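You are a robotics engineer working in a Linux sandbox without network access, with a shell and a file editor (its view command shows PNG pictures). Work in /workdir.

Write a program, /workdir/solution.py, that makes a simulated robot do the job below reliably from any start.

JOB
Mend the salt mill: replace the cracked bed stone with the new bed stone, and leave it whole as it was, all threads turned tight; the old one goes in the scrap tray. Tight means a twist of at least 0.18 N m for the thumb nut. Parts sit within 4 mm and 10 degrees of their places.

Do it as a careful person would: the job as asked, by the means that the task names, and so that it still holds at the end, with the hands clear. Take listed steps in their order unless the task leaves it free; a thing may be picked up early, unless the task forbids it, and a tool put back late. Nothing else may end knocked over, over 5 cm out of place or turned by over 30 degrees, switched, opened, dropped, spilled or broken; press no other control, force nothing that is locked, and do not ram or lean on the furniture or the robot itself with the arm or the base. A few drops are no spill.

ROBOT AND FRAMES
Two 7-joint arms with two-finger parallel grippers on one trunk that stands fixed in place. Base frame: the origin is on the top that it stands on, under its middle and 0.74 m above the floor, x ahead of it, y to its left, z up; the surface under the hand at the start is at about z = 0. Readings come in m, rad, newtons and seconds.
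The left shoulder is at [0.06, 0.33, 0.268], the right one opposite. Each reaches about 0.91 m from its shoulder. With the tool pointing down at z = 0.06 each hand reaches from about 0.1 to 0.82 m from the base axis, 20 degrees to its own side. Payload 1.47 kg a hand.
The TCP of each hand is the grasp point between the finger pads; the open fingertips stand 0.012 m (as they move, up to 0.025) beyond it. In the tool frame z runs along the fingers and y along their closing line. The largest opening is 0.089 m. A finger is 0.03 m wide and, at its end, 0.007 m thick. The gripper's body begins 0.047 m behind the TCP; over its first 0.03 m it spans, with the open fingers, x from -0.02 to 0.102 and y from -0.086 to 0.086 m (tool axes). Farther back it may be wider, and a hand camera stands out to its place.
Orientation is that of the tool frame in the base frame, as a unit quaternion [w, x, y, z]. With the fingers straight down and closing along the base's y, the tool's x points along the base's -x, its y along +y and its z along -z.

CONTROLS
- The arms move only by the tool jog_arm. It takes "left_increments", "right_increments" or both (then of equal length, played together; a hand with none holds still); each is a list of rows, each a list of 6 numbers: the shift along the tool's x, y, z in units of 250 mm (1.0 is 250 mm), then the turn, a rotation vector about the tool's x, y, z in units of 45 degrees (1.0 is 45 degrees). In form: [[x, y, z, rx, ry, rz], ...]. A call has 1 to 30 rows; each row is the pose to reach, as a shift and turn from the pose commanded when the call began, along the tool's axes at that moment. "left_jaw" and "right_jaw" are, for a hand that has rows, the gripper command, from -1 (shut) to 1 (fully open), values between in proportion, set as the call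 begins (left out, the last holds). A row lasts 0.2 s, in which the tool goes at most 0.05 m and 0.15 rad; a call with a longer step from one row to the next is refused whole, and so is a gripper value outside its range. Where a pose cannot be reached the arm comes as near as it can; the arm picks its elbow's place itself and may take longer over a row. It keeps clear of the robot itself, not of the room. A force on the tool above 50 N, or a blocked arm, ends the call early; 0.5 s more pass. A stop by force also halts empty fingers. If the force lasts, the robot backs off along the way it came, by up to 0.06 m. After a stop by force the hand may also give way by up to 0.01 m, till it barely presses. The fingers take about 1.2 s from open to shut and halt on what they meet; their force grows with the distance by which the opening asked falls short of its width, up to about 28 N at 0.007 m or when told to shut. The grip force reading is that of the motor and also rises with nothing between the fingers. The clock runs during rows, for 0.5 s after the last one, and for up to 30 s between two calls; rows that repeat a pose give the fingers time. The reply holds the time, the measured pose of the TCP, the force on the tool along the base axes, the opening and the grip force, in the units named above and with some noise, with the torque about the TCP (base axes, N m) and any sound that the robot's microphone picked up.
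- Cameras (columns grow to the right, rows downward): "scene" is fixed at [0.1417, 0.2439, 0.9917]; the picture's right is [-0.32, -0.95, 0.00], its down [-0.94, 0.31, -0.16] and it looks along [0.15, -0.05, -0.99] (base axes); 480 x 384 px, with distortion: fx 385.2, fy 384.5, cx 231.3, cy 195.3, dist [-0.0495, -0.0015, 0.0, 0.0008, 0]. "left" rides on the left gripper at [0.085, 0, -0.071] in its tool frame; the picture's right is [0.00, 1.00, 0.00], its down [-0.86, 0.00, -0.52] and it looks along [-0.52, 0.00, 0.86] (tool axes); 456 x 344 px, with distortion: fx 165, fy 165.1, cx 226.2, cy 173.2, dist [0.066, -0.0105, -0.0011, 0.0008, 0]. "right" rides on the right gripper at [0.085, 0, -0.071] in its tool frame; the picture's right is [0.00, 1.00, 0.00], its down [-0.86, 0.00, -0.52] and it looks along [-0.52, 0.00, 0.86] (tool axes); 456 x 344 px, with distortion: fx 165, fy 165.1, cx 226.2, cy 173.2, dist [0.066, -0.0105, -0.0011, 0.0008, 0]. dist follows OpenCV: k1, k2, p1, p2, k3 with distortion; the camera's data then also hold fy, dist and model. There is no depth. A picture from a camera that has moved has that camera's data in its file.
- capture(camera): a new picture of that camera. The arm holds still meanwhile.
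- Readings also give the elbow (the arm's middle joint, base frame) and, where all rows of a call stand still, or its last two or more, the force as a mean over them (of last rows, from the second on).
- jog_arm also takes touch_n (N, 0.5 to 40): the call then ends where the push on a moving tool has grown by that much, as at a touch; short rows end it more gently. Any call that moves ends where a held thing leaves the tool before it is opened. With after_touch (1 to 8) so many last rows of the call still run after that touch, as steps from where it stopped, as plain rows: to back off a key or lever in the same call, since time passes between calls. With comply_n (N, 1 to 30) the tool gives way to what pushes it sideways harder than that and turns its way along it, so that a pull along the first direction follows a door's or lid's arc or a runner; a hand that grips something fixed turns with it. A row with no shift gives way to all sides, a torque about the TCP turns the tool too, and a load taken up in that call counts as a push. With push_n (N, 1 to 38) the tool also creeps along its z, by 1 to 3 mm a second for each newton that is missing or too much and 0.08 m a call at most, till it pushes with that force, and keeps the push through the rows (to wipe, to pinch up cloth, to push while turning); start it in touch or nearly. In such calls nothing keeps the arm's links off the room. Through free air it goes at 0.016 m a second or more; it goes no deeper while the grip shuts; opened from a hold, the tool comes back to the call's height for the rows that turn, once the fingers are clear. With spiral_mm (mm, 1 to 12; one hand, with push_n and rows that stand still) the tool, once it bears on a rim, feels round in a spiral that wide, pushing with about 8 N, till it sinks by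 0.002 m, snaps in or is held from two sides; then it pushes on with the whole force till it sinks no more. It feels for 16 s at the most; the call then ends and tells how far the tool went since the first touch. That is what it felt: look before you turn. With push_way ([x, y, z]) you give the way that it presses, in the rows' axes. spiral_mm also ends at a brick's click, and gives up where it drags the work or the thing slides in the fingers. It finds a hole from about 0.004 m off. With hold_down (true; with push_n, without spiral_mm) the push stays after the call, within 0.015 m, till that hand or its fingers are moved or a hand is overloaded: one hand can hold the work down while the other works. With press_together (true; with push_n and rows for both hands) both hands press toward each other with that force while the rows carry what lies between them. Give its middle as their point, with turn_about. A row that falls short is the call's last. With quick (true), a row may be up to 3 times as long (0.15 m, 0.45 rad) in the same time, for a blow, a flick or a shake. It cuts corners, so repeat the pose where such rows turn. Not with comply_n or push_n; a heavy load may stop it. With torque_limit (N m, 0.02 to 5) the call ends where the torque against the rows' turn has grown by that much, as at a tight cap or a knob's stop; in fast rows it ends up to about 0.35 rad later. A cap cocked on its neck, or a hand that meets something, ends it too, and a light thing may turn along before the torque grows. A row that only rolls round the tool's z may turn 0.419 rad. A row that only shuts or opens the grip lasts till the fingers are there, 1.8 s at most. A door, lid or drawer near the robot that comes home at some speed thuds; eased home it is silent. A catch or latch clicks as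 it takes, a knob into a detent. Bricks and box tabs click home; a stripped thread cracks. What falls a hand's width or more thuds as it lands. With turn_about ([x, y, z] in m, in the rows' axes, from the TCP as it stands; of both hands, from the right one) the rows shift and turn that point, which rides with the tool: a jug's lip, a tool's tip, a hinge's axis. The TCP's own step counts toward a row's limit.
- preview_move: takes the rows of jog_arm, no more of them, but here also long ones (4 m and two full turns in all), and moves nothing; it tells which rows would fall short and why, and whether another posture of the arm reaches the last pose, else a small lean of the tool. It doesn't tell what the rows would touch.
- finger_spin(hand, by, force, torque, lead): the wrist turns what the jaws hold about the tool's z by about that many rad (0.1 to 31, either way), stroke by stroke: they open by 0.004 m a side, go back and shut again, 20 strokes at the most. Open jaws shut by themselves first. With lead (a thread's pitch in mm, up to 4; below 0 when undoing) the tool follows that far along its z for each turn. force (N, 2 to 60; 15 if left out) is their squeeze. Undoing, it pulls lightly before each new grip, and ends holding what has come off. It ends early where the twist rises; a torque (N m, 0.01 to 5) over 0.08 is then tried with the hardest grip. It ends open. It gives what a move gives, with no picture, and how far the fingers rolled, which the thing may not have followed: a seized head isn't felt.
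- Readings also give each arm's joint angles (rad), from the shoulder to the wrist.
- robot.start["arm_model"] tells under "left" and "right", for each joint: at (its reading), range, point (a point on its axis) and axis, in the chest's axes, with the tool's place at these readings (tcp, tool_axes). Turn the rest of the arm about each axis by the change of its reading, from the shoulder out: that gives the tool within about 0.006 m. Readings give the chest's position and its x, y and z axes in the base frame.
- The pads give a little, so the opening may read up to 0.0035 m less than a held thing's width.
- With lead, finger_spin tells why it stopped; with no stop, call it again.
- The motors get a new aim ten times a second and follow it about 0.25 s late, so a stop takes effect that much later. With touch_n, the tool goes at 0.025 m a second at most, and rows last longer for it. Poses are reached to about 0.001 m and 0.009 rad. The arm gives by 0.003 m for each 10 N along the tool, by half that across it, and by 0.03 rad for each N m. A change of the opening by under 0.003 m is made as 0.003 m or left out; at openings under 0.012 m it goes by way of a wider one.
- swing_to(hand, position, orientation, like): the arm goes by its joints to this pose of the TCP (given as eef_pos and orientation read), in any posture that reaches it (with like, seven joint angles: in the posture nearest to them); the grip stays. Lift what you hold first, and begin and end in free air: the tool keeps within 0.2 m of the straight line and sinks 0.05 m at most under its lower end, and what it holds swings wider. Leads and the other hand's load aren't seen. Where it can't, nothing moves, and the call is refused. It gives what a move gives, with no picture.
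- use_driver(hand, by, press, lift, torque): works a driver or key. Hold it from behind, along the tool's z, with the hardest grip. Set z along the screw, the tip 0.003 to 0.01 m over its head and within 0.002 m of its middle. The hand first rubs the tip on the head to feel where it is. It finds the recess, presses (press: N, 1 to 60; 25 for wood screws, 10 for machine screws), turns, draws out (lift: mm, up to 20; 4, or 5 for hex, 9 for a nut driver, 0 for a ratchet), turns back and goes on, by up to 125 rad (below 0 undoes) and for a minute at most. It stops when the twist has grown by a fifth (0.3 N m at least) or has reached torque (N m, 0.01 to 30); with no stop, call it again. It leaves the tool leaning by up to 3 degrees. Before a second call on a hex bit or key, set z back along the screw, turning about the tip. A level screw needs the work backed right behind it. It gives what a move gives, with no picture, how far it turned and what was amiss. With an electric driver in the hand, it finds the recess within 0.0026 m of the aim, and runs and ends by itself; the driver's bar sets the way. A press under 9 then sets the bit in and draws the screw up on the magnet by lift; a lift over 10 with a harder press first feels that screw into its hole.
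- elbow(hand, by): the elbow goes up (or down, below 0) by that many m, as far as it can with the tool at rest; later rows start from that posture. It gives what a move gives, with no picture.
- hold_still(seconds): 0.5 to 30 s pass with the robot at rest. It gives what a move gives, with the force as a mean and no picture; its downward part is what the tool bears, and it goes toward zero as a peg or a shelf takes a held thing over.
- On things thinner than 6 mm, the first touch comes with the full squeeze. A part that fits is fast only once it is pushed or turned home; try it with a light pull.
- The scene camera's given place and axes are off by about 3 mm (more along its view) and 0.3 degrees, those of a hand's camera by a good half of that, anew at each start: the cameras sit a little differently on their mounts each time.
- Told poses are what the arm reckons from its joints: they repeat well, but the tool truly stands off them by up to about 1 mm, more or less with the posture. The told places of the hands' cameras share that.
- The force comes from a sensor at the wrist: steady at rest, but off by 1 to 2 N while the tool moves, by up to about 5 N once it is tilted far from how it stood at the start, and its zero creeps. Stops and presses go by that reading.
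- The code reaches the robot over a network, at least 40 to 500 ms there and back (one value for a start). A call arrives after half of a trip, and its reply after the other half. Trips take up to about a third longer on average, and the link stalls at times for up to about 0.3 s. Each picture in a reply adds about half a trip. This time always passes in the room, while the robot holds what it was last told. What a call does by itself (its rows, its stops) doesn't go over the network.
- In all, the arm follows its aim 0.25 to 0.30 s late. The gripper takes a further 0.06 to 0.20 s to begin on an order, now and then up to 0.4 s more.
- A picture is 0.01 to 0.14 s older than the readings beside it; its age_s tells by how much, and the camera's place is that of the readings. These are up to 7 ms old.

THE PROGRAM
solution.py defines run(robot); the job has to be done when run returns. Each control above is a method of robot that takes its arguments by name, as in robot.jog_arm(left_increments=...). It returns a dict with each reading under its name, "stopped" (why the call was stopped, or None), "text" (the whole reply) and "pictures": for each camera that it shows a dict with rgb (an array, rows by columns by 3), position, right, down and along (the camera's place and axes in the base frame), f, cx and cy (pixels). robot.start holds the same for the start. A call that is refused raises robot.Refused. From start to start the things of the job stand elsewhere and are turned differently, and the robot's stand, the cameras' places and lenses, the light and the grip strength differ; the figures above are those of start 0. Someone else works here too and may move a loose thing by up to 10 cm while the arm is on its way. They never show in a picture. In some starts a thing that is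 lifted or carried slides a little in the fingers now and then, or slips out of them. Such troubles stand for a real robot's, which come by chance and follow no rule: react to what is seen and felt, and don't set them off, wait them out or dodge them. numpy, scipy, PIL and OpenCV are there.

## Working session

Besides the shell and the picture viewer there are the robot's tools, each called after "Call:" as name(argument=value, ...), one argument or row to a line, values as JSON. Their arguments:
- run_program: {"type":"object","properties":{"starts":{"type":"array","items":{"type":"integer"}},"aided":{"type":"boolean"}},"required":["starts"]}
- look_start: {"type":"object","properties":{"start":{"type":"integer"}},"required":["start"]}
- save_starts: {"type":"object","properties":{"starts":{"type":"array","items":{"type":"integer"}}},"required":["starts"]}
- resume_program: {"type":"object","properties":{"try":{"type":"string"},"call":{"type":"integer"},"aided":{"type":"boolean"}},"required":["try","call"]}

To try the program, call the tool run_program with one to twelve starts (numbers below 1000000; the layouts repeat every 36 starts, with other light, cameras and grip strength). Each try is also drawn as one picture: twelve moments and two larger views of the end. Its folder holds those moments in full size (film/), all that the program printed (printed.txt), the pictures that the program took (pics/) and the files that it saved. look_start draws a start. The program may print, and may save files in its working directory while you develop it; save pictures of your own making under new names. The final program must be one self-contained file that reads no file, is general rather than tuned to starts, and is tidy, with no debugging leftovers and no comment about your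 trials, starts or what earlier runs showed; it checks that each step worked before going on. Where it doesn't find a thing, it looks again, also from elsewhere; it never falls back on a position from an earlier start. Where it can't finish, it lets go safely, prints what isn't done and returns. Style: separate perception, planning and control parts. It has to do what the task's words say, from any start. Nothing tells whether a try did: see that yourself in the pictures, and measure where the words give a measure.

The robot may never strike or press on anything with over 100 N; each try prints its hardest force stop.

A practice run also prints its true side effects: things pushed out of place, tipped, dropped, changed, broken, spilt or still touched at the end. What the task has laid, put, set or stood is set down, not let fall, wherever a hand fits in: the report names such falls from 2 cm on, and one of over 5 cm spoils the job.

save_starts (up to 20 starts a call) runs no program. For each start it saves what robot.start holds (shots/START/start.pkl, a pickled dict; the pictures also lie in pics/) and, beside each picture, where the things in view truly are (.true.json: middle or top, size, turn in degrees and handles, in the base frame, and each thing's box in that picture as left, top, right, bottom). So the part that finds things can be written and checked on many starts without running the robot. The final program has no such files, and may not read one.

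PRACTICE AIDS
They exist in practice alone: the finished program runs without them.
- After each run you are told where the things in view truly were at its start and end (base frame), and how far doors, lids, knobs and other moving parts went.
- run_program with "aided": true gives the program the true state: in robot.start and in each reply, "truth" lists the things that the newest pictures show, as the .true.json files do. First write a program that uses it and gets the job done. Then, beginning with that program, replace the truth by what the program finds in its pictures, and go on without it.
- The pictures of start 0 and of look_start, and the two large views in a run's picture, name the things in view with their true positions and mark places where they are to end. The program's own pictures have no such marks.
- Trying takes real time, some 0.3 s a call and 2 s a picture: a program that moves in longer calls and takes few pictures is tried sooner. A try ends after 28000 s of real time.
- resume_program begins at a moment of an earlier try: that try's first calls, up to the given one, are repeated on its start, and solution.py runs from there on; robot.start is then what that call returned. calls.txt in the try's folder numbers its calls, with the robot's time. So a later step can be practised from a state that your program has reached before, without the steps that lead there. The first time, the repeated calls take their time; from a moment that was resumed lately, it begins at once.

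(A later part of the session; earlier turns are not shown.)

```bash
cd /workdir; cat src/b_see.py
```

```text
# =============================================================================================
# Perception: models of the things, and where they stand in the pictures
# =============================================================================================

# Tones are (warm, rosy, light), on scales that shade hardly changes. Each colour is a tone and
# its spread, reckoned from the table's tone in the same picture, which takes out any cast.
TONE_AXES = np.float32([[0.6, 0.8, 1 / 3], [0.2, -1.4, 1 / 3], [-0.8, 0.6, 1 / 3]])
OAK = 0.5, 0.03
COLOURS = {
    'table': ((0.0, 0.0, -0.1), (0.06, 0.04, 0.5)),
    'beech': ((0.26, -0.01, 0.0), (0.09, 0.04, 0.6)),
    'walnut': ((0.22, 0.04, -0.65), (0.12, 0.04, 0.4)),
    'black': ((-0.25, 0.04, -1.9), (0.3, 0.1, 0.4)),
    'blue': ((-1.15, 0.08, -0.45), (0.3, 0.08, 0.5)),
    'brass': ((0.85, -0.45, -0.1), (0.22, 0.17, 0.8)),
    'red': ((0.5, 0.85, -0.45), (0.25, 0.22, 0.6)),
    'pink': ((-0.07, 0.27, 0.4), (0.1, 0.07, 0.5)),
    'white': ((-0.5, -0.01, 0.5), (0.11, 0.05, 0.6)),
}


def lathe(profile, colours, sides=32, at=(0.0, 0.0)):
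    """Rings of corners along a profile of (radius, z) in mm that runs outward below and inward on top, and their colours.

    A radius below 0 is the half width of a square; a colour of '-' is not known.
    """
    angles = (np.arange(sides) + 0.5 * (sides == 4)) * 2 * np.pi / sides
    circle = np.column_stack([np.cos(angles), np.sin(angles)])
    square = -circle / np.abs(circle).max(1, keepdims=True)
    rings = [np.c_[at + (square if np.min(size) < 0 else circle) * size, np.full(sides, z)] for size, z in profile]
    return np.array(rings) / 1000, np.resize(colours.split(), len(rings) - 1)


def block(half, bottom, top, colours, at=(0.0, 0.0)):
    return lathe([(0, bottom), (-np.array(half), bottom), (-np.array(half), top), (0, top)], colours, 4, at)


def loft(rings, colours):
    """A closed body through rings of corners."""
    rings = np.array(rings, float)
    first, last = np.broadcast_to(rings[[0, -1]].mean(1, keepdims=True), rings[[0, -1]].shape)
    return np.array([first, *rings, last]), np.resize(colours.split(), len(rings) + 1)


class Shape:
    """A thing's surface: flat facets of one colour each, marks along their edges, and specks spread over them."""

    def __init__(self, spacing, main_colour, *bodies):
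        self.spacing, self.main_colour, self.bodies = spacing, main_colour, bodies
        corners, colours, edges = [], [], []
        for rings, paints in bodies:
            after = np.roll(rings, -1, 1)
            facet = sum(map(len, corners)) + np.arange(rings[1:, :, 0].size).reshape(len(rings) - 1, -1)
            corners.append(np.stack([rings[:-1], after[:-1], after[1:], rings[1:]], 2).reshape(-1, 4, 3))
            colours += list(np.repeat(paints, rings.shape[1]))
            first = 0 if np.allclose(rings[0], rings[-1]) else 1
            for edge in ((rings[:-1], rings[1:], facet, np.roll(facet, 1, 1)),
                         (rings[first:-1], after[first:-1], facet[first:], np.roll(facet, 1, 0)[first:])):
                edges += zip(*(chain(*column) for column in edge))
        self.corners, colours = np.concatenate(corners), np.array(colours)
        self.middle = (self.corners.min((0, 1)) + self.corners.max((0, 1))) / 2
        normals = np.cross(self.corners[:, 2] - self.corners[:, 0], self.corners[:, 3] - self.corners[:, 1])
        areas = np.linalg.norm(normals, axis=1)
        self.normals = normals / areas[:, None]
        self.depths = np.sum(self.corners[:, 0] * self.normals, 1)

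        marks = [(start + (end - start) * (k + 0.5) / count, (end - start) / count, (one, other))
                 for start, end, one, other in edges
                 for count in [int(np.ceil(np.linalg.norm(end - start) / spacing))] for k in range(count)]
        self.marks, self.runs, self.beside = map(np.array, zip(*marks))
        self.creased = np.prod(self.normals[self.beside], 1).sum(1) < 0.86

        chance = np.random.default_rng(0)
        self.specks = {}           # for each colour: points that lie in the open, and their facets
        for colour in sorted(set(colours) - {'-'}):
            shares = areas * (colours == colour)
            facets = chance.choice(len(areas), 200, p=shares / shares.sum())
            points = np.einsum('nk,nki->ni', chance.dirichlet([0.8] * 4, len(facets)), self.corners[facets])
            eyes = points + self.normals[facets] + [0, 0, 2.0 * (colour == 'black')]
            bare = (k for k in range(len(facets)) if not self.hides(np.zeros(6), eyes[k], points[k, None])[0])
            bare = list(islice(bare, 60 if colour == main_colour else 24))
            self.specks[colour] = points[bare], facets[bare]
        one, other = self.normals[self.beside.T]
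        halo, sight = self.marks + 2 * spacing * (one + other), one - other        # points just off its silhouettes
        rim = chance.permutation(np.flatnonzero(self.creased & np.all(colours[self.beside] == main_colour, 1)))
        rim = (k for k in rim if not self.hides(np.zeros(6), halo[k] + sight[k], halo[k, None] - sight[k])[0])
        rim = list(islice(rim, 80 * (main_colour != 'table')))
        self.halo = halo[rim], self.beside[rim]

    def raised(self, z):
        return [(rings + [0, 0, z], colours) for rings, colours in self.bodies]

    def facing(self, places, eye, facets=slice(None)):
        own_eye = np.einsum('...i,...ij->...j', eye - places[..., :3], axes_of(places))
        return np.tensordot(own_eye, self.normals[facets], (-1, -1)) > self.depths[facets]

    def hides(self, place, eye, points):
        """Whether it stands between the eye and each of the points."""
        front, axes = self.facing(place, eye), axes_of(place)
        rays, corners = (points - eye) @ axes, self.corners[front] - (eye - place[:3]) @ axes
        rays *= 1 - 0.001 / np.linalg.norm(rays, axis=1, keepdims=True)
        hit = rays @ self.normals[front].T < np.sum(corners[:, 0] * self.normals[front], 1)
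        for side in np.cross(corners, np.roll(corners, -1, 1)).transpose(1, 2, 0):
            hit &= rays @ side <= 0
        return hit.any(1)


def bed_stone(colour, hole):
    return Shape(0.004, colour, lathe([(8.5, 0), (28, 0), (28, 20), (8.5, 20), (8.5, 0)], f'{colour} ' * 3 + hole))


def leaflet():
    """Its printed face, known by its white border and by the bare table in front of it."""
    profile = [(0, 0), (0, 0.001), (LEAFLET_HIGH, LEAFLET_LEAN + 0.001), (LEAFLET_HIGH, LEAFLET_LEAN)]
    shape = Shape(0.015, 'white', loft([[(x, y, z) for z, x in profile] for y in (LEAFLET_HALF, -LEAFLET_HALF)], 'white'))
    front = np.full(len(shape.marks), shape.normals[:, 0].argmin())
    border = np.flatnonzero(np.any(shape.beside == front[:, None], 1))
    inset = np.resize([0.97, 0.92, 0.8], len(border))[:, None]
    apron = np.column_stack([np.resize([-0.008, -0.018, -0.03], 30), np.linspace(-1, 1, 30) * LEAFLET_HALF, np.zeros(30)])
    shape.specks = {'white': (shape.middle + inset * (shape.marks[border] - shape.middle), front[border]), 'table': (apron, front[:30])}
    shape.halo = shape.middle + (2.05 - inset) * (shape.marks[border] - shape.middle), shape.beside[border]
    return shape


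SHAPES = {
    NUT: Shape(0.003, 'brass', lathe([(2.7, 0), (7, 0), (7, 5.5), (13.8, 5.5), (13.8, 16), (2.7, 16), (2.7, 0)],
                                     'brass ' * 5 + '-', 24)),
    CRANK: Shape(0.004, 'black', lathe([(-4.65, 0), (12, 0), (12, 11.2), (-4.65, 11.2), (-4.65, 0)], 'black ' * 3 + '-', 24),
                 block((33.5, 7), 2, 8, 'black', (43.5, 0)),
                 lathe([(0, 8), (8, 8), (11, 14), (11, 30), (7, 36), (0, 36)], 'red', 16, (70, 0))),
    HOPPER: Shape(0.007, 'beech', lathe([(34.5, 0), (38.5, 0), (38.5, 44.7), (28.1, 50.2), (28.2, 61), (24.5, 61),
                                         (12.5, 44.6), (34.5, 42), (34.5, 0)], 'beech ' * 6 + '- -')),
    RUNNER: Shape(0.004, 'pink', lathe([(-7.3, 0), (27.4, 0.5), (27.6, 18.7), (-8.3, 20), (-6, 17), (-6, 1.5), (-7.3, 0)],
                                       'pink ' * 4 + '- -')),
    OLD_STONE: bed_stone('table', 'black'),
    NEW_STONE: bed_stone('white', '-'),
}
BASE = Shape(0.005, 'blue', block((75, 60), 0, 6, '- walnut -'), block((52, 52), 6, 25, '- blue blue'))
MILL = Shape(0.007, 'blue', *BASE.bodies, *chain(*(SHAPES[part].raised(part.seat) for part in (HOPPER, CRANK, NUT))))
TRAY = Shape(0.008, 'white', lathe([(0, 0), (-55, 0), (-60, 20), (-56.7, 20), (-51, 4), (0, 4)], 'white', 4))
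LEAFLET = leaflet()


def fingers(gap):
    """Both fingers and the palm, in the tool's frame."""
    half, tip = gap / 2, fingertip(gap)
    levels = [(-0.056, 0.004, 0.050, 0.02), (tip - 0.048, half + 0.002, half + 0.028, 0.016),
              (tip - 0.032, half, half + 0.015, 0.016), (tip + 0.001, half, half + 0.008, 0.016)]
    finger = np.array([[(x, inner, z), (x, outer, z), (-x, outer, z), (-x, inner, z)] for z, inner, outer, x in levels])
    return Shape(1.0, '-', loft(finger, '-'), loft(finger * [-1, -1, 1], '-'), block((28, 70), -120, -47, '-'))


Edges = namedtuple('Edges', 'marks pixels normals offsets lengths strengths')


class View:
    """A picture, the camera that took it, and what of the robot stands in its way."""
    COARSE = 4                     # pixels in a cell of a mask

    def __init__(self, picture, error, balls, hand=None, held=None):
        self.told = np.array(picture['position']), np.column_stack([picture[axis] for axis in ('right', 'down', 'along')])
        self.error = error         # of the camera's mount: a shift and a turn in its own axes, shared by all its views
        self.focal = np.array([picture['f'], picture.get('fy', picture['f'])])
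        self.centre, self.warp = np.array([picture['cx'], picture['cy']]), np.array(picture.get('dist', np.zeros(5)))
        self.balls = balls[np.linalg.norm(balls[:, :3] - self.eye, axis=1) > (0.2 if hand else 0.0)]
        self.hand, self.held = ([shape_and_place] if shape_and_place else [] for shape_and_place in (hand, held))
        rgb = np.float32(picture['rgb'])
        self.size = np.array(rgb.shape[1::-1])
        self.ground = self.ground_points()
        self.contrasts = rgb @ (TONE_AXES * np.float32([2.0, 2.0, 1.0]))
        rgb = cv2.GaussianBlur(rgb, (0, 0), 0.7)
        self.tones = np.log((rgb + 8) / (310 - rgb)) @ TONE_AXES
        self.tones -= self.table_tone()
        self.likenesses = {}

    @property
    def eye(self):
        position, axes = self.told
        return position + axes @ self.error[:3]

    def pixels(self, points, error=None):
        """Where points show in the picture; far outside of it if they are not in front."""
        position, axes = self.told
        error = self.error if error is None else error
        turned = axes @ Rotation.from_rotvec(error[3:]).as_matrix()
        x, y, z = turned.T @ (points.reshape(-1, 3) - position - axes @ error[:3]).T
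        x, y = np.clip([x, y] / np.maximum(z, 1e-4), -1.7, 1.7)
        k1, k2, p1, p2, k3 = self.warp
        square = x * x + y * y
        gain = 1 + square * (k1 + square * (k2 + square * k3)) + 2 * (p1 * y + p2 * x)
        pixels = np.stack([x * gain + p2 * square, y * gain + p1 * square], -1) * self.focal + self.centre
        return pixels.reshape(points.shape[:-1] + (2,))

    def ground_points(self):
        """Where the ray of each cell of the picture meets the table's plane, or ends far off."""
        position, axes = self.told
        cells = np.stack(np.meshgrid(*(np.arange(self.COARSE / 2, size, self.COARSE) for size in self.size)), -1)
        rays = cv2.undistortPoints(((cells - self.centre) / self.focal).reshape(-1, 1, 2), np.eye(3), self.warp)
        rays = np.insert(rays.reshape(cells.shape), 2, 1.0, axis=2) @ axes.T
        return position + rays * position[2] / np.maximum(-rays[..., 2:], position[2] / 3)

    def shows(self, points, others=()):
        """Whether each of the points is in the picture, and hidden neither by the robot nor by the other things."""
        pixels, rays = self.pixels(points), points - self.eye
        shown = np.all((pixels > 1) & (pixels < self.size - 2), 1)
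        length = np.linalg.norm(rays, axis=1, keepdims=True)
        centres = self.balls[:, :3] - self.eye
        along = np.clip(rays / length @ centres.T, 0, length)
        shown &= np.all(np.sum(centres ** 2, 1) - along ** 2 > (self.balls[:, 3] + 0.005) ** 2, 1)
        for shape, place in chain(self.hand, others):
            shown[shown] = ~shape.hides(place, self.eye, points[shown])
        return shown

    def mask(self, others=()):
        """1 for the pixels that show neither the robot nor the other things."""
        cells = self.shows(self.ground.reshape(-1, 3), others).reshape(self.ground.shape[:2])
        return cv2.resize(np.float32(cells), tuple(self.size))

    @staticmethod
    def sample(image, pixels):
        if not pixels.size:
            return np.zeros(pixels.shape[:-1] + image.shape[2:])
        column = np.float32(pixels).reshape(len(pixels), -1, 2)
        return cv2.remap(image, column, None, cv2.INTER_LINEAR).reshape(pixels.shape[:-1] + image.shape[2:])

    def table_tone(self):
        """The commonest oak-like tone where the table's plane shows."""
        points = self.ground.reshape(-1, 3)
        points = points[self.shows(points) & (np.linalg.norm(points, axis=1) < 1.0)]
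        tone = np.array([*OAK, -0.6])
        for spread in (0.12, 0.08, 0.06, 0.06) if len(points) > 100 else ():
            tones = self.sample(self.tones, self.pixels(points))
            weights = np.exp(-0.5 * np.sum(((tones - tone) / [spread, spread, 0.7]) ** 2, 1))
            tone = (weights @ tones + 10 * tone) / (weights.sum() + 10)
        return tone

    def likeness(self, colour):
        """For each pixel, from 0 to 1: how far it has this colour rather than the table's, white or any other."""
        if colour not in self.likenesses:
            odds = {name: np.exp(-0.5 * np.sum(((self.tones - tone) / spread) ** 2, 2))
                    for name in {colour, 'table', 'white'} for tone, spread in np.float32([COLOURS[name]])}
            self.likenesses[colour] = odds[colour] / (sum(odds.values()) + 0.02)
        return self.likenesses[colour]

    def resemblance(self, shape, places, mask):
        """For many places, from -1 to 1: how far a shape's colours show there, and stop at its silhouette."""
        def mean(image, points, counted):
            return np.sum(counted * self.sample(image * mask, self.pixels(placed(points, places))), 1) / (counted.sum(1) + 0.5)
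        inside = [mean(self.likeness(colour) - 0.3, points, shape.facing(places, self.eye, facets))
                  for colour, (points, facets) in shape.specks.items()]
        weights = [2.0 if colour == shape.main_colour else 1.0 for colour in shape.specks]
        points, facets = shape.halo
        outside = 1.5 * mean(self.likeness(shape.main_colour), points, shape.facing(places, self.eye, facets).sum(2) == 1)
< truncated lines 254-348 >
...best = places[merit.argmax(), None]
        merit[np.linalg.norm(middles(places) - middles(best), axis=1) < 4 * shape.spacing] = 0
        for shift, turn, quarters in ((1.0, 0.2, 4), (0.6, 0.1, 1), (0.3, 0.05, 1)):
            trials = np.tile(best, (300, 1))
            trials[1:, 3] += chance.normal(0, turn, 299) + chance.integers(quarters, size=299) * np.pi / 2
            trials[:, :3] += middles(best) - middles(trials)
            trials[1:, :2] += chance.normal(0, shift * shape.spacing, (299, 2))
            best = trials[scores(trials).argmax(), None]
        yield best[0]


def spread(shape, middle, radius, views, turns):
    """Places on the table round a middle, in each of the turns, where some view shows the shape's colour."""
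    step = 1.6 * shape.spacing
    offsets = np.moveaxis(np.mgrid[-radius:radius:step, -radius:radius:step, 0:1], 0, -1)[:, :, 0]
    points = offsets + [*middle[:2], shape.specks[shape.main_colour][0][:, 2].mean()]
    colour = np.max([view.sample(view.likeness(shape.main_colour), view.pixels(points)) for view in views], 0)
    points = points[(cv2.blur(colour, (7, 7)) > 0.12) & (np.linalg.norm(offsets, axis=2) < radius)]
    return np.vstack([np.c_[points[:, :2], np.zeros((len(points), 4))] + resting(shape, turn) for turn in turns])


def resting(shape, turn):
    """The place of a shape that lies on the table so turned, with its middle over the origin."""
    place = np.r_[0.0, 0.0, 0.0, turn]
    place[:3] -= *placed(shape.middle[None], place)[0, :2], placed(shape.corners[:, 0], place)[:, 2].min()
    return place


def yaws(count, symmetry=1, roll=0.0):
    return [(yaw, 0.0, roll) for yaw in np.arange(count) * 2 * np.pi / count / symmetry]


class Eyes:
    """Finds the things of the room in views."""
    LIKELY, SURE = 0.5, 0.62       # evidence
    ON_GROUND = np.diag([0.008, 0.008, 0, 0.1, 0, 0])
    ON_SPINDLE = np.diag([0.0005, 0.0005, 0.004, 0.1, 0, 0])
    ANYHOW = np.diag([0.005, 0.005, 0.005, 0.15, 0.15, 0.15])
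    MOUNT_SLACK = np.diag([0.002] * 3 + [0.004] * 3)
    WORK_AREA = np.array([0.2, 0.0]), 0.75
    GAUGE = Shape(0.004, 'blue', *BASE.bodies, *SHAPES[NUT].raised(NUT.seat))      # what has no play on the mill
    TURNS = {LEAFLET: yaws(30), MILL: yaws(4, 4), TRAY: yaws(3, 4), SHAPES[CRANK]: yaws(18)}

    def __init__(self, room):
        self.room = room
        self.errors = {camera: np.zeros(6) for camera in ('scene', 'left', 'right')}

    def things(self, views, *but):
        """The shapes and places of what may hide a thing that is sought. Loose parts may have moved, and are left out."""
        room = self.room
        known = [(LEAFLET, room.leaflet), (BASE, room.mill), (TRAY, room.tray), *views[-1].held]
        mounted = [(SHAPES[part], place) for part, place in room.places.items() if room.is_mounted(part)]
        but += (BASE, *dict(mounted)) if MILL in but else ()
        return [(shape, place) for shape, place in known + mounted if place is not None and shape not in but]

    def best(self, shape, places, slack, views, least=LIKELY):
        """Fits a shape from each of the places, then from round the best. Gives the fit that is borne out best, or None."""
        others, nudges = self.things(views, shape), slack[slack.any(1)] / 2
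        for _ in range(2):
            fits = [fit(shape, place, slack, views, others) for place in places]
            merits = [evidence(shape, place, views, others) for place in fits]
            if max(merits, default=0) < least / 2:
                return None
            best = fits[np.argmax(merits)]
            places = [best, *(best + nudges), *(best - nudges)]
        return best if max(merits) > least else None

    def guess(self, shape, turns, views, area):
        places = spread(shape, *area, views, turns)
        if shape in SHAPES.values():
            places[:, 2] += self.room.ground(placed(shape.middle[None], places)[:, 0])
        return guesses(shape, places, views, [thing for thing in self.things(views, shape) if thing[0] not in (BASE, TRAY)], 6)

    def seek(self, shape, views, area=WORK_AREA, least=SURE):
        """An upright thing anywhere in an area."""
        return self.best(shape, self.guess(shape, self.TURNS.get(shape, yaws(1)), views, area), self.ON_GROUND, views, least)

    def follow(self, shape, views, expected):
        """An upright thing where it is expected, or else as far from there as someone may have moved it."""
        place = self.best(shape, [expected], self.ON_GROUND, views, self.SURE)
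        return self.seek(shape, views, (expected, 0.16), self.LIKELY) if place is None else place

    # ---- the room ---------------------------------------------------------------------------

    def put_mill(self, place):
        self.room.mill = place
        self.room.places.update({part: at_height(place, part.seat) for part in (NUT, CRANK, HOPPER, RUNNER, OLD_STONE)})

    def find_mill(self, views):
        """The whole mill. Only its plate and its crank tell which way it faces, so each quarter turn is tried."""
        known = self.room.mill is not None
        place = self.follow(MILL, views, self.room.mill) if known else self.seek(MILL, views)
        quarters = [] if place is None else [spun(place, k * np.pi / 2) for k in range(4)]
        return self.best(MILL, quarters, self.ON_GROUND, views, self.LIKELY if known else self.SURE)

    def survey(self, views):
        """Looks for all things that are not known yet; tells whether all now are."""
        room = self.room
        if room.leaflet is None:
            room.leaflet = self.seek(LEAFLET, views)
        if room.mill is None and (mill := self.find_mill(views)) is not None:
            self.put_mill(mill)
        if room.tray is None:
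            room.tray = self.seek(TRAY, views)
        if NEW_STONE not in room.places and (stone := self.seek(SHAPES[NEW_STONE], views)) is not None:
            room.places[NEW_STONE] = stone
        return all(place is not None for place in (room.leaflet, room.mill, room.tray, room.places.get(NEW_STONE)))

    def calibrate(self, views):
        """Measures the whole mill, and the mount of a hand's camera, in its close views from all sides."""
        views[0].error[:] = 0
        mill, others = self.find_mill(views), self.things(views, MILL)
        if mill is None:
            return False
        above = [(SHAPES[part], at_height(mill, part.seat)) for part in (CRANK, HOPPER)]
        self.put_mill(fit(self.GAUGE, mill, self.ON_GROUND, views, above + others, (6, 4, 3, 2, 2), self.MOUNT_SLACK))
        return evidence(*above[0], views, self.things(views, SHAPES[CRANK])) > self.LIKELY / 2

    def bareness(self, views, middle, radius):
        """A grid of points on the table, and how far each looks like bare table: NaN where no view shows it."""
        points = np.moveaxis(np.mgrid[-radius:radius:CELL, -radius:radius:CELL, 0:1], 0, -1)[:, :, 0] + [*middle[:2], 0]
        loose = [(SHAPES[part], place) for part, place in self.room.places.items() if not self.room.is_mounted(part)]
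        shown = [view.shows(points.reshape(-1, 3), self.things([view]) + loose).reshape(points.shape[:2]) for view in views]
        table = [view.sample(cv2.blur(view.likeness('table'), (3, 3)), view.pixels(points)) for view in views]
        return points, np.sum(np.multiply(shown, table), 0) / np.where(np.any(shown, 0), np.sum(shown, 0), np.nan)

    def map_table(self, views):
        """Notes for a grid about the mill how far each point lies from all that is neither bare table nor a known thing."""
        points, bareness = self.bareness(views, self.room.mill, 0.7)
        known = distance_to(self.room.solids(), np.insert(points, 3, 0.0, axis=2)).min(2) < 0.025
        bare = cv2.medianBlur(np.uint8(known | (bareness > 0.25)), 5)
        points[..., 2] = CELL * cv2.distanceTransform(np.pad(bare, 1), cv2.DIST_L2, 5)[1:-1, 1:-1]
        self.room.table = points

    def is_bare(self, view, middle, radius):
        points, bareness = self.bareness([view], middle, radius + 0.012)
        covered = cv2.medianBlur(np.uint8(bareness < 0.12), 5)
        return not np.any(covered[np.linalg.norm(points[..., :2] - middle[:2], axis=2) < radius])

    # ---- parts ------------------------------------------------------------------------------

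    def find(self, part, view, expected):
        """An upright part, on the spindle or on the ground."""
        if self.room.is_on_axis(expected):
            return self.best(SHAPES[part], [np.r_[self.room.mill[:2], expected[2:4], 0, 0]], self.ON_SPINDLE, [view])
        place = self.follow(SHAPES[part], [view], np.r_[expected[:2], self.room.ground(expected[:3]), expected[3], 0, 0])
        return None if place is None else self.turned(part, place, view, expected[3])

    def find_fallen(self, part, view, near, radius=0.16):
        """A part that may lie anyhow: back on the spindle, on any of its sides, or leaning on something."""
        shape, mill, views = SHAPES[part], self.room.mill, [view]
        turns = near[3] + np.arange(36 if part is CRANK else 1) * np.pi / 18
        hung = [np.r_[mill[:2], z, yaw, 0, 0] for z in np.arange(part.seat, SPINDLE_TOP - 0.008, 0.008) for yaw in turns]
        rests = [self.best(shape, hung, self.ON_SPINDLE, views, 0.3), *self.rests(part, view, near, radius)]
        others = self.things(views, shape)
        found = [(evidence(shape, place, views, others), place) for place in rests if place is not None]
        for _, rest in found[:]:
            place = self.best(shape, [rest], self.ANYHOW, views)
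            if place is not None and axes_of(place)[:, 2] @ axes_of(rest)[:, 2] < np.cos(LEVEL):
                found.append((evidence(shape, place, views, others) - 0.08, place))
        merit, place = max(found, key=itemgetter(0), default=(0, None))
        return self.turned(part, self.way_up(part, place, view, near), view, near[3]) if merit > self.LIKELY else None

    def rests(self, part, view, near, radius):
        """Yields how a part may rest on the ground: where it was last seen, and at the few likeliest points round there."""
        shape = SHAPES[part]
        turns = [turn for roll in ([0, 1, -1] if part is CRANK else [0, 1, 2])
                 for turn in yaws(24 if part is CRANK or roll == 1 else 1, roll=roll * np.pi / 2)]
        if not self.room.is_on_axis(near) and placed(shape.corners[:, 0], near)[:, 2].min() < 0.01:
            yield self.best(shape, [near], self.ON_GROUND, [view], 0.3)
        middles = []
        for guess in self.guess(shape, turns[::3] + turns[-1:], [view], (near, radius)):
            middle = placed(shape.middle[None], guess)[0]
            if len(middles) < 3 and all(np.linalg.norm(middle - other) > part.footprint for other in middles):
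                middles.append(middle)
                place = self.best(shape, self.lying(shape, turns, view, middle), self.ON_GROUND, [view], 0.3)
                yield place
                if place is not None and part in (NUT, HOPPER) and abs(axes_of(place)[2, 2]) < LEVEL:
                    yield self.best(shape, [end_for_end(place, 2 * part.barrel[0][2])], self.ON_GROUND, [view], 0.3)

    def lying(self, shape, turns, view, middle):
        """Yields, for each of the turns, about where a shape would lie near a middle."""
        others = self.things([view], shape)
        mask = view.mask([thing for thing in others if thing[0] not in (BASE, TRAY)])
        offsets = np.mgrid[-3:4, -3:4, :1, :1, :1, :1].reshape(6, -1).T * shape.spacing * 0.7
        for turn in turns:
            places = resting(shape, turn) + np.r_[middle[:2], self.room.ground(middle), 0, 0, 0] + offsets
            yield fit(shape, places[view.resemblance(shape, places, mask).argmax()], self.ON_GROUND, [view], others, (9, 7))

    def way_up(self, part, place, view, expected):
        """The stones and the nut have much the same outline either way up: the face that shows decides, if one does."""
        up, sight = axes_of(place)[:, 2], view.eye - place[:3]
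        if part in (CRANK, HOPPER) or part is NUT and abs(up[2]) < 0.9:
            return place
        shape, flipped = SHAPES[part], end_for_end(place, part.height)
        places = place, fit(shape, flipped, 0.005 * np.eye(6)[:2], [view], self.things([view], shape), (8, 5, 3, 2))
        if part is OLD_STONE or abs(up @ sight) < 0.4 * np.linalg.norm(sight) or self.room.is_on_axis(place):
            return max(places, key=lambda place: axes_of(place)[:, 2] @ (axes_of(expected)[:, 2] + [0, 0, 2]))
        return max(places, key=lambda place: self.face_merit(part, place, view) + 2.5 * np.cos(lean_of(place)))

    def face_merit(self, part, place, view):
        """How far the face that shows looks as it would at a place: the new stone's furrows, or the edges round a hole."""
        shape, others = SHAPES[part], self.things([view], SHAPES[part])
        if part is NEW_STONE:
            ring = placed(turn_z(np.arange(128) * np.pi / 64) @ [0.02, 0.0, part.height], place)
            ripple = abs(np.fft.rfft(view.sample(view.tones, view.pixels(ring))[:, 2])[FURROWS]) / 64
            return 400 * (ripple - 0.03) * (axes_of(place)[:, 2] @ (view.eye - place[:3]) > 0)
        place = fit(shape, self.turned(part, place, view, place[3]), 0.004 * np.eye(6)[:3], [view], others)
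        edges = view.edges(shape, place, 3, others)
        if edges is None:
            return 0.0
        inner = np.linalg.norm(edges.marks[:, :2], axis=1) < 0.7 * part.radius
        return (edges.strengths * np.exp(-0.5 * edges.offsets ** 2) - 0.2) @ (edges.lengths * inner)

    def turned(self, part, place, view, yaw):
        """A round part that stands upright is taken to have kept its yaw, as far as the runner's square hole allows."""
        if part is not CRANK and lean_of(place) < LEVEL:
            place = spun(place, yaw - place[3])
        if part is not RUNNER:
            return place
        turns, others = np.arange(12) * np.pi / 24, self.things([view], SHAPES[part])
        merits = [evidence(SHAPES[part], spun(place, turn), [view], others) for turn in turns]
        return spun(place, np.angle(merits @ np.exp(4j * turns)) / 4)

    def find_held(self, part, view, expected, yaw):
        """A part in the fingers. They centre it between them; otherwise it may have slid and tipped."""
        shape, (ahead, across, _) = SHAPES[part], turn_z(yaw).T
        pitch = np.cos(yaw - expected[3]), -np.sin(yaw - expected[3])
        slack = block_diag([0.003 * ahead, 0.0006 * across, [0, 0, 0.003]], [[0.02 * bool(part.fits)]], [0.1 * np.array(pitch)])
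        others = self.things([view], shape)
        place = fit(shape, expected, slack, [view], others, (10, 7, 4, 3))
        if lean_of(place) < LEVEL:
            place = fit(shape, np.r_[place[:4], 0, 0], slack[:-1] / 2, [view], others, (3, 2, 2))
        return self.turned(part, place, view, place[3]) if evidence(shape, place, [view], others) > 0.4 else None
```

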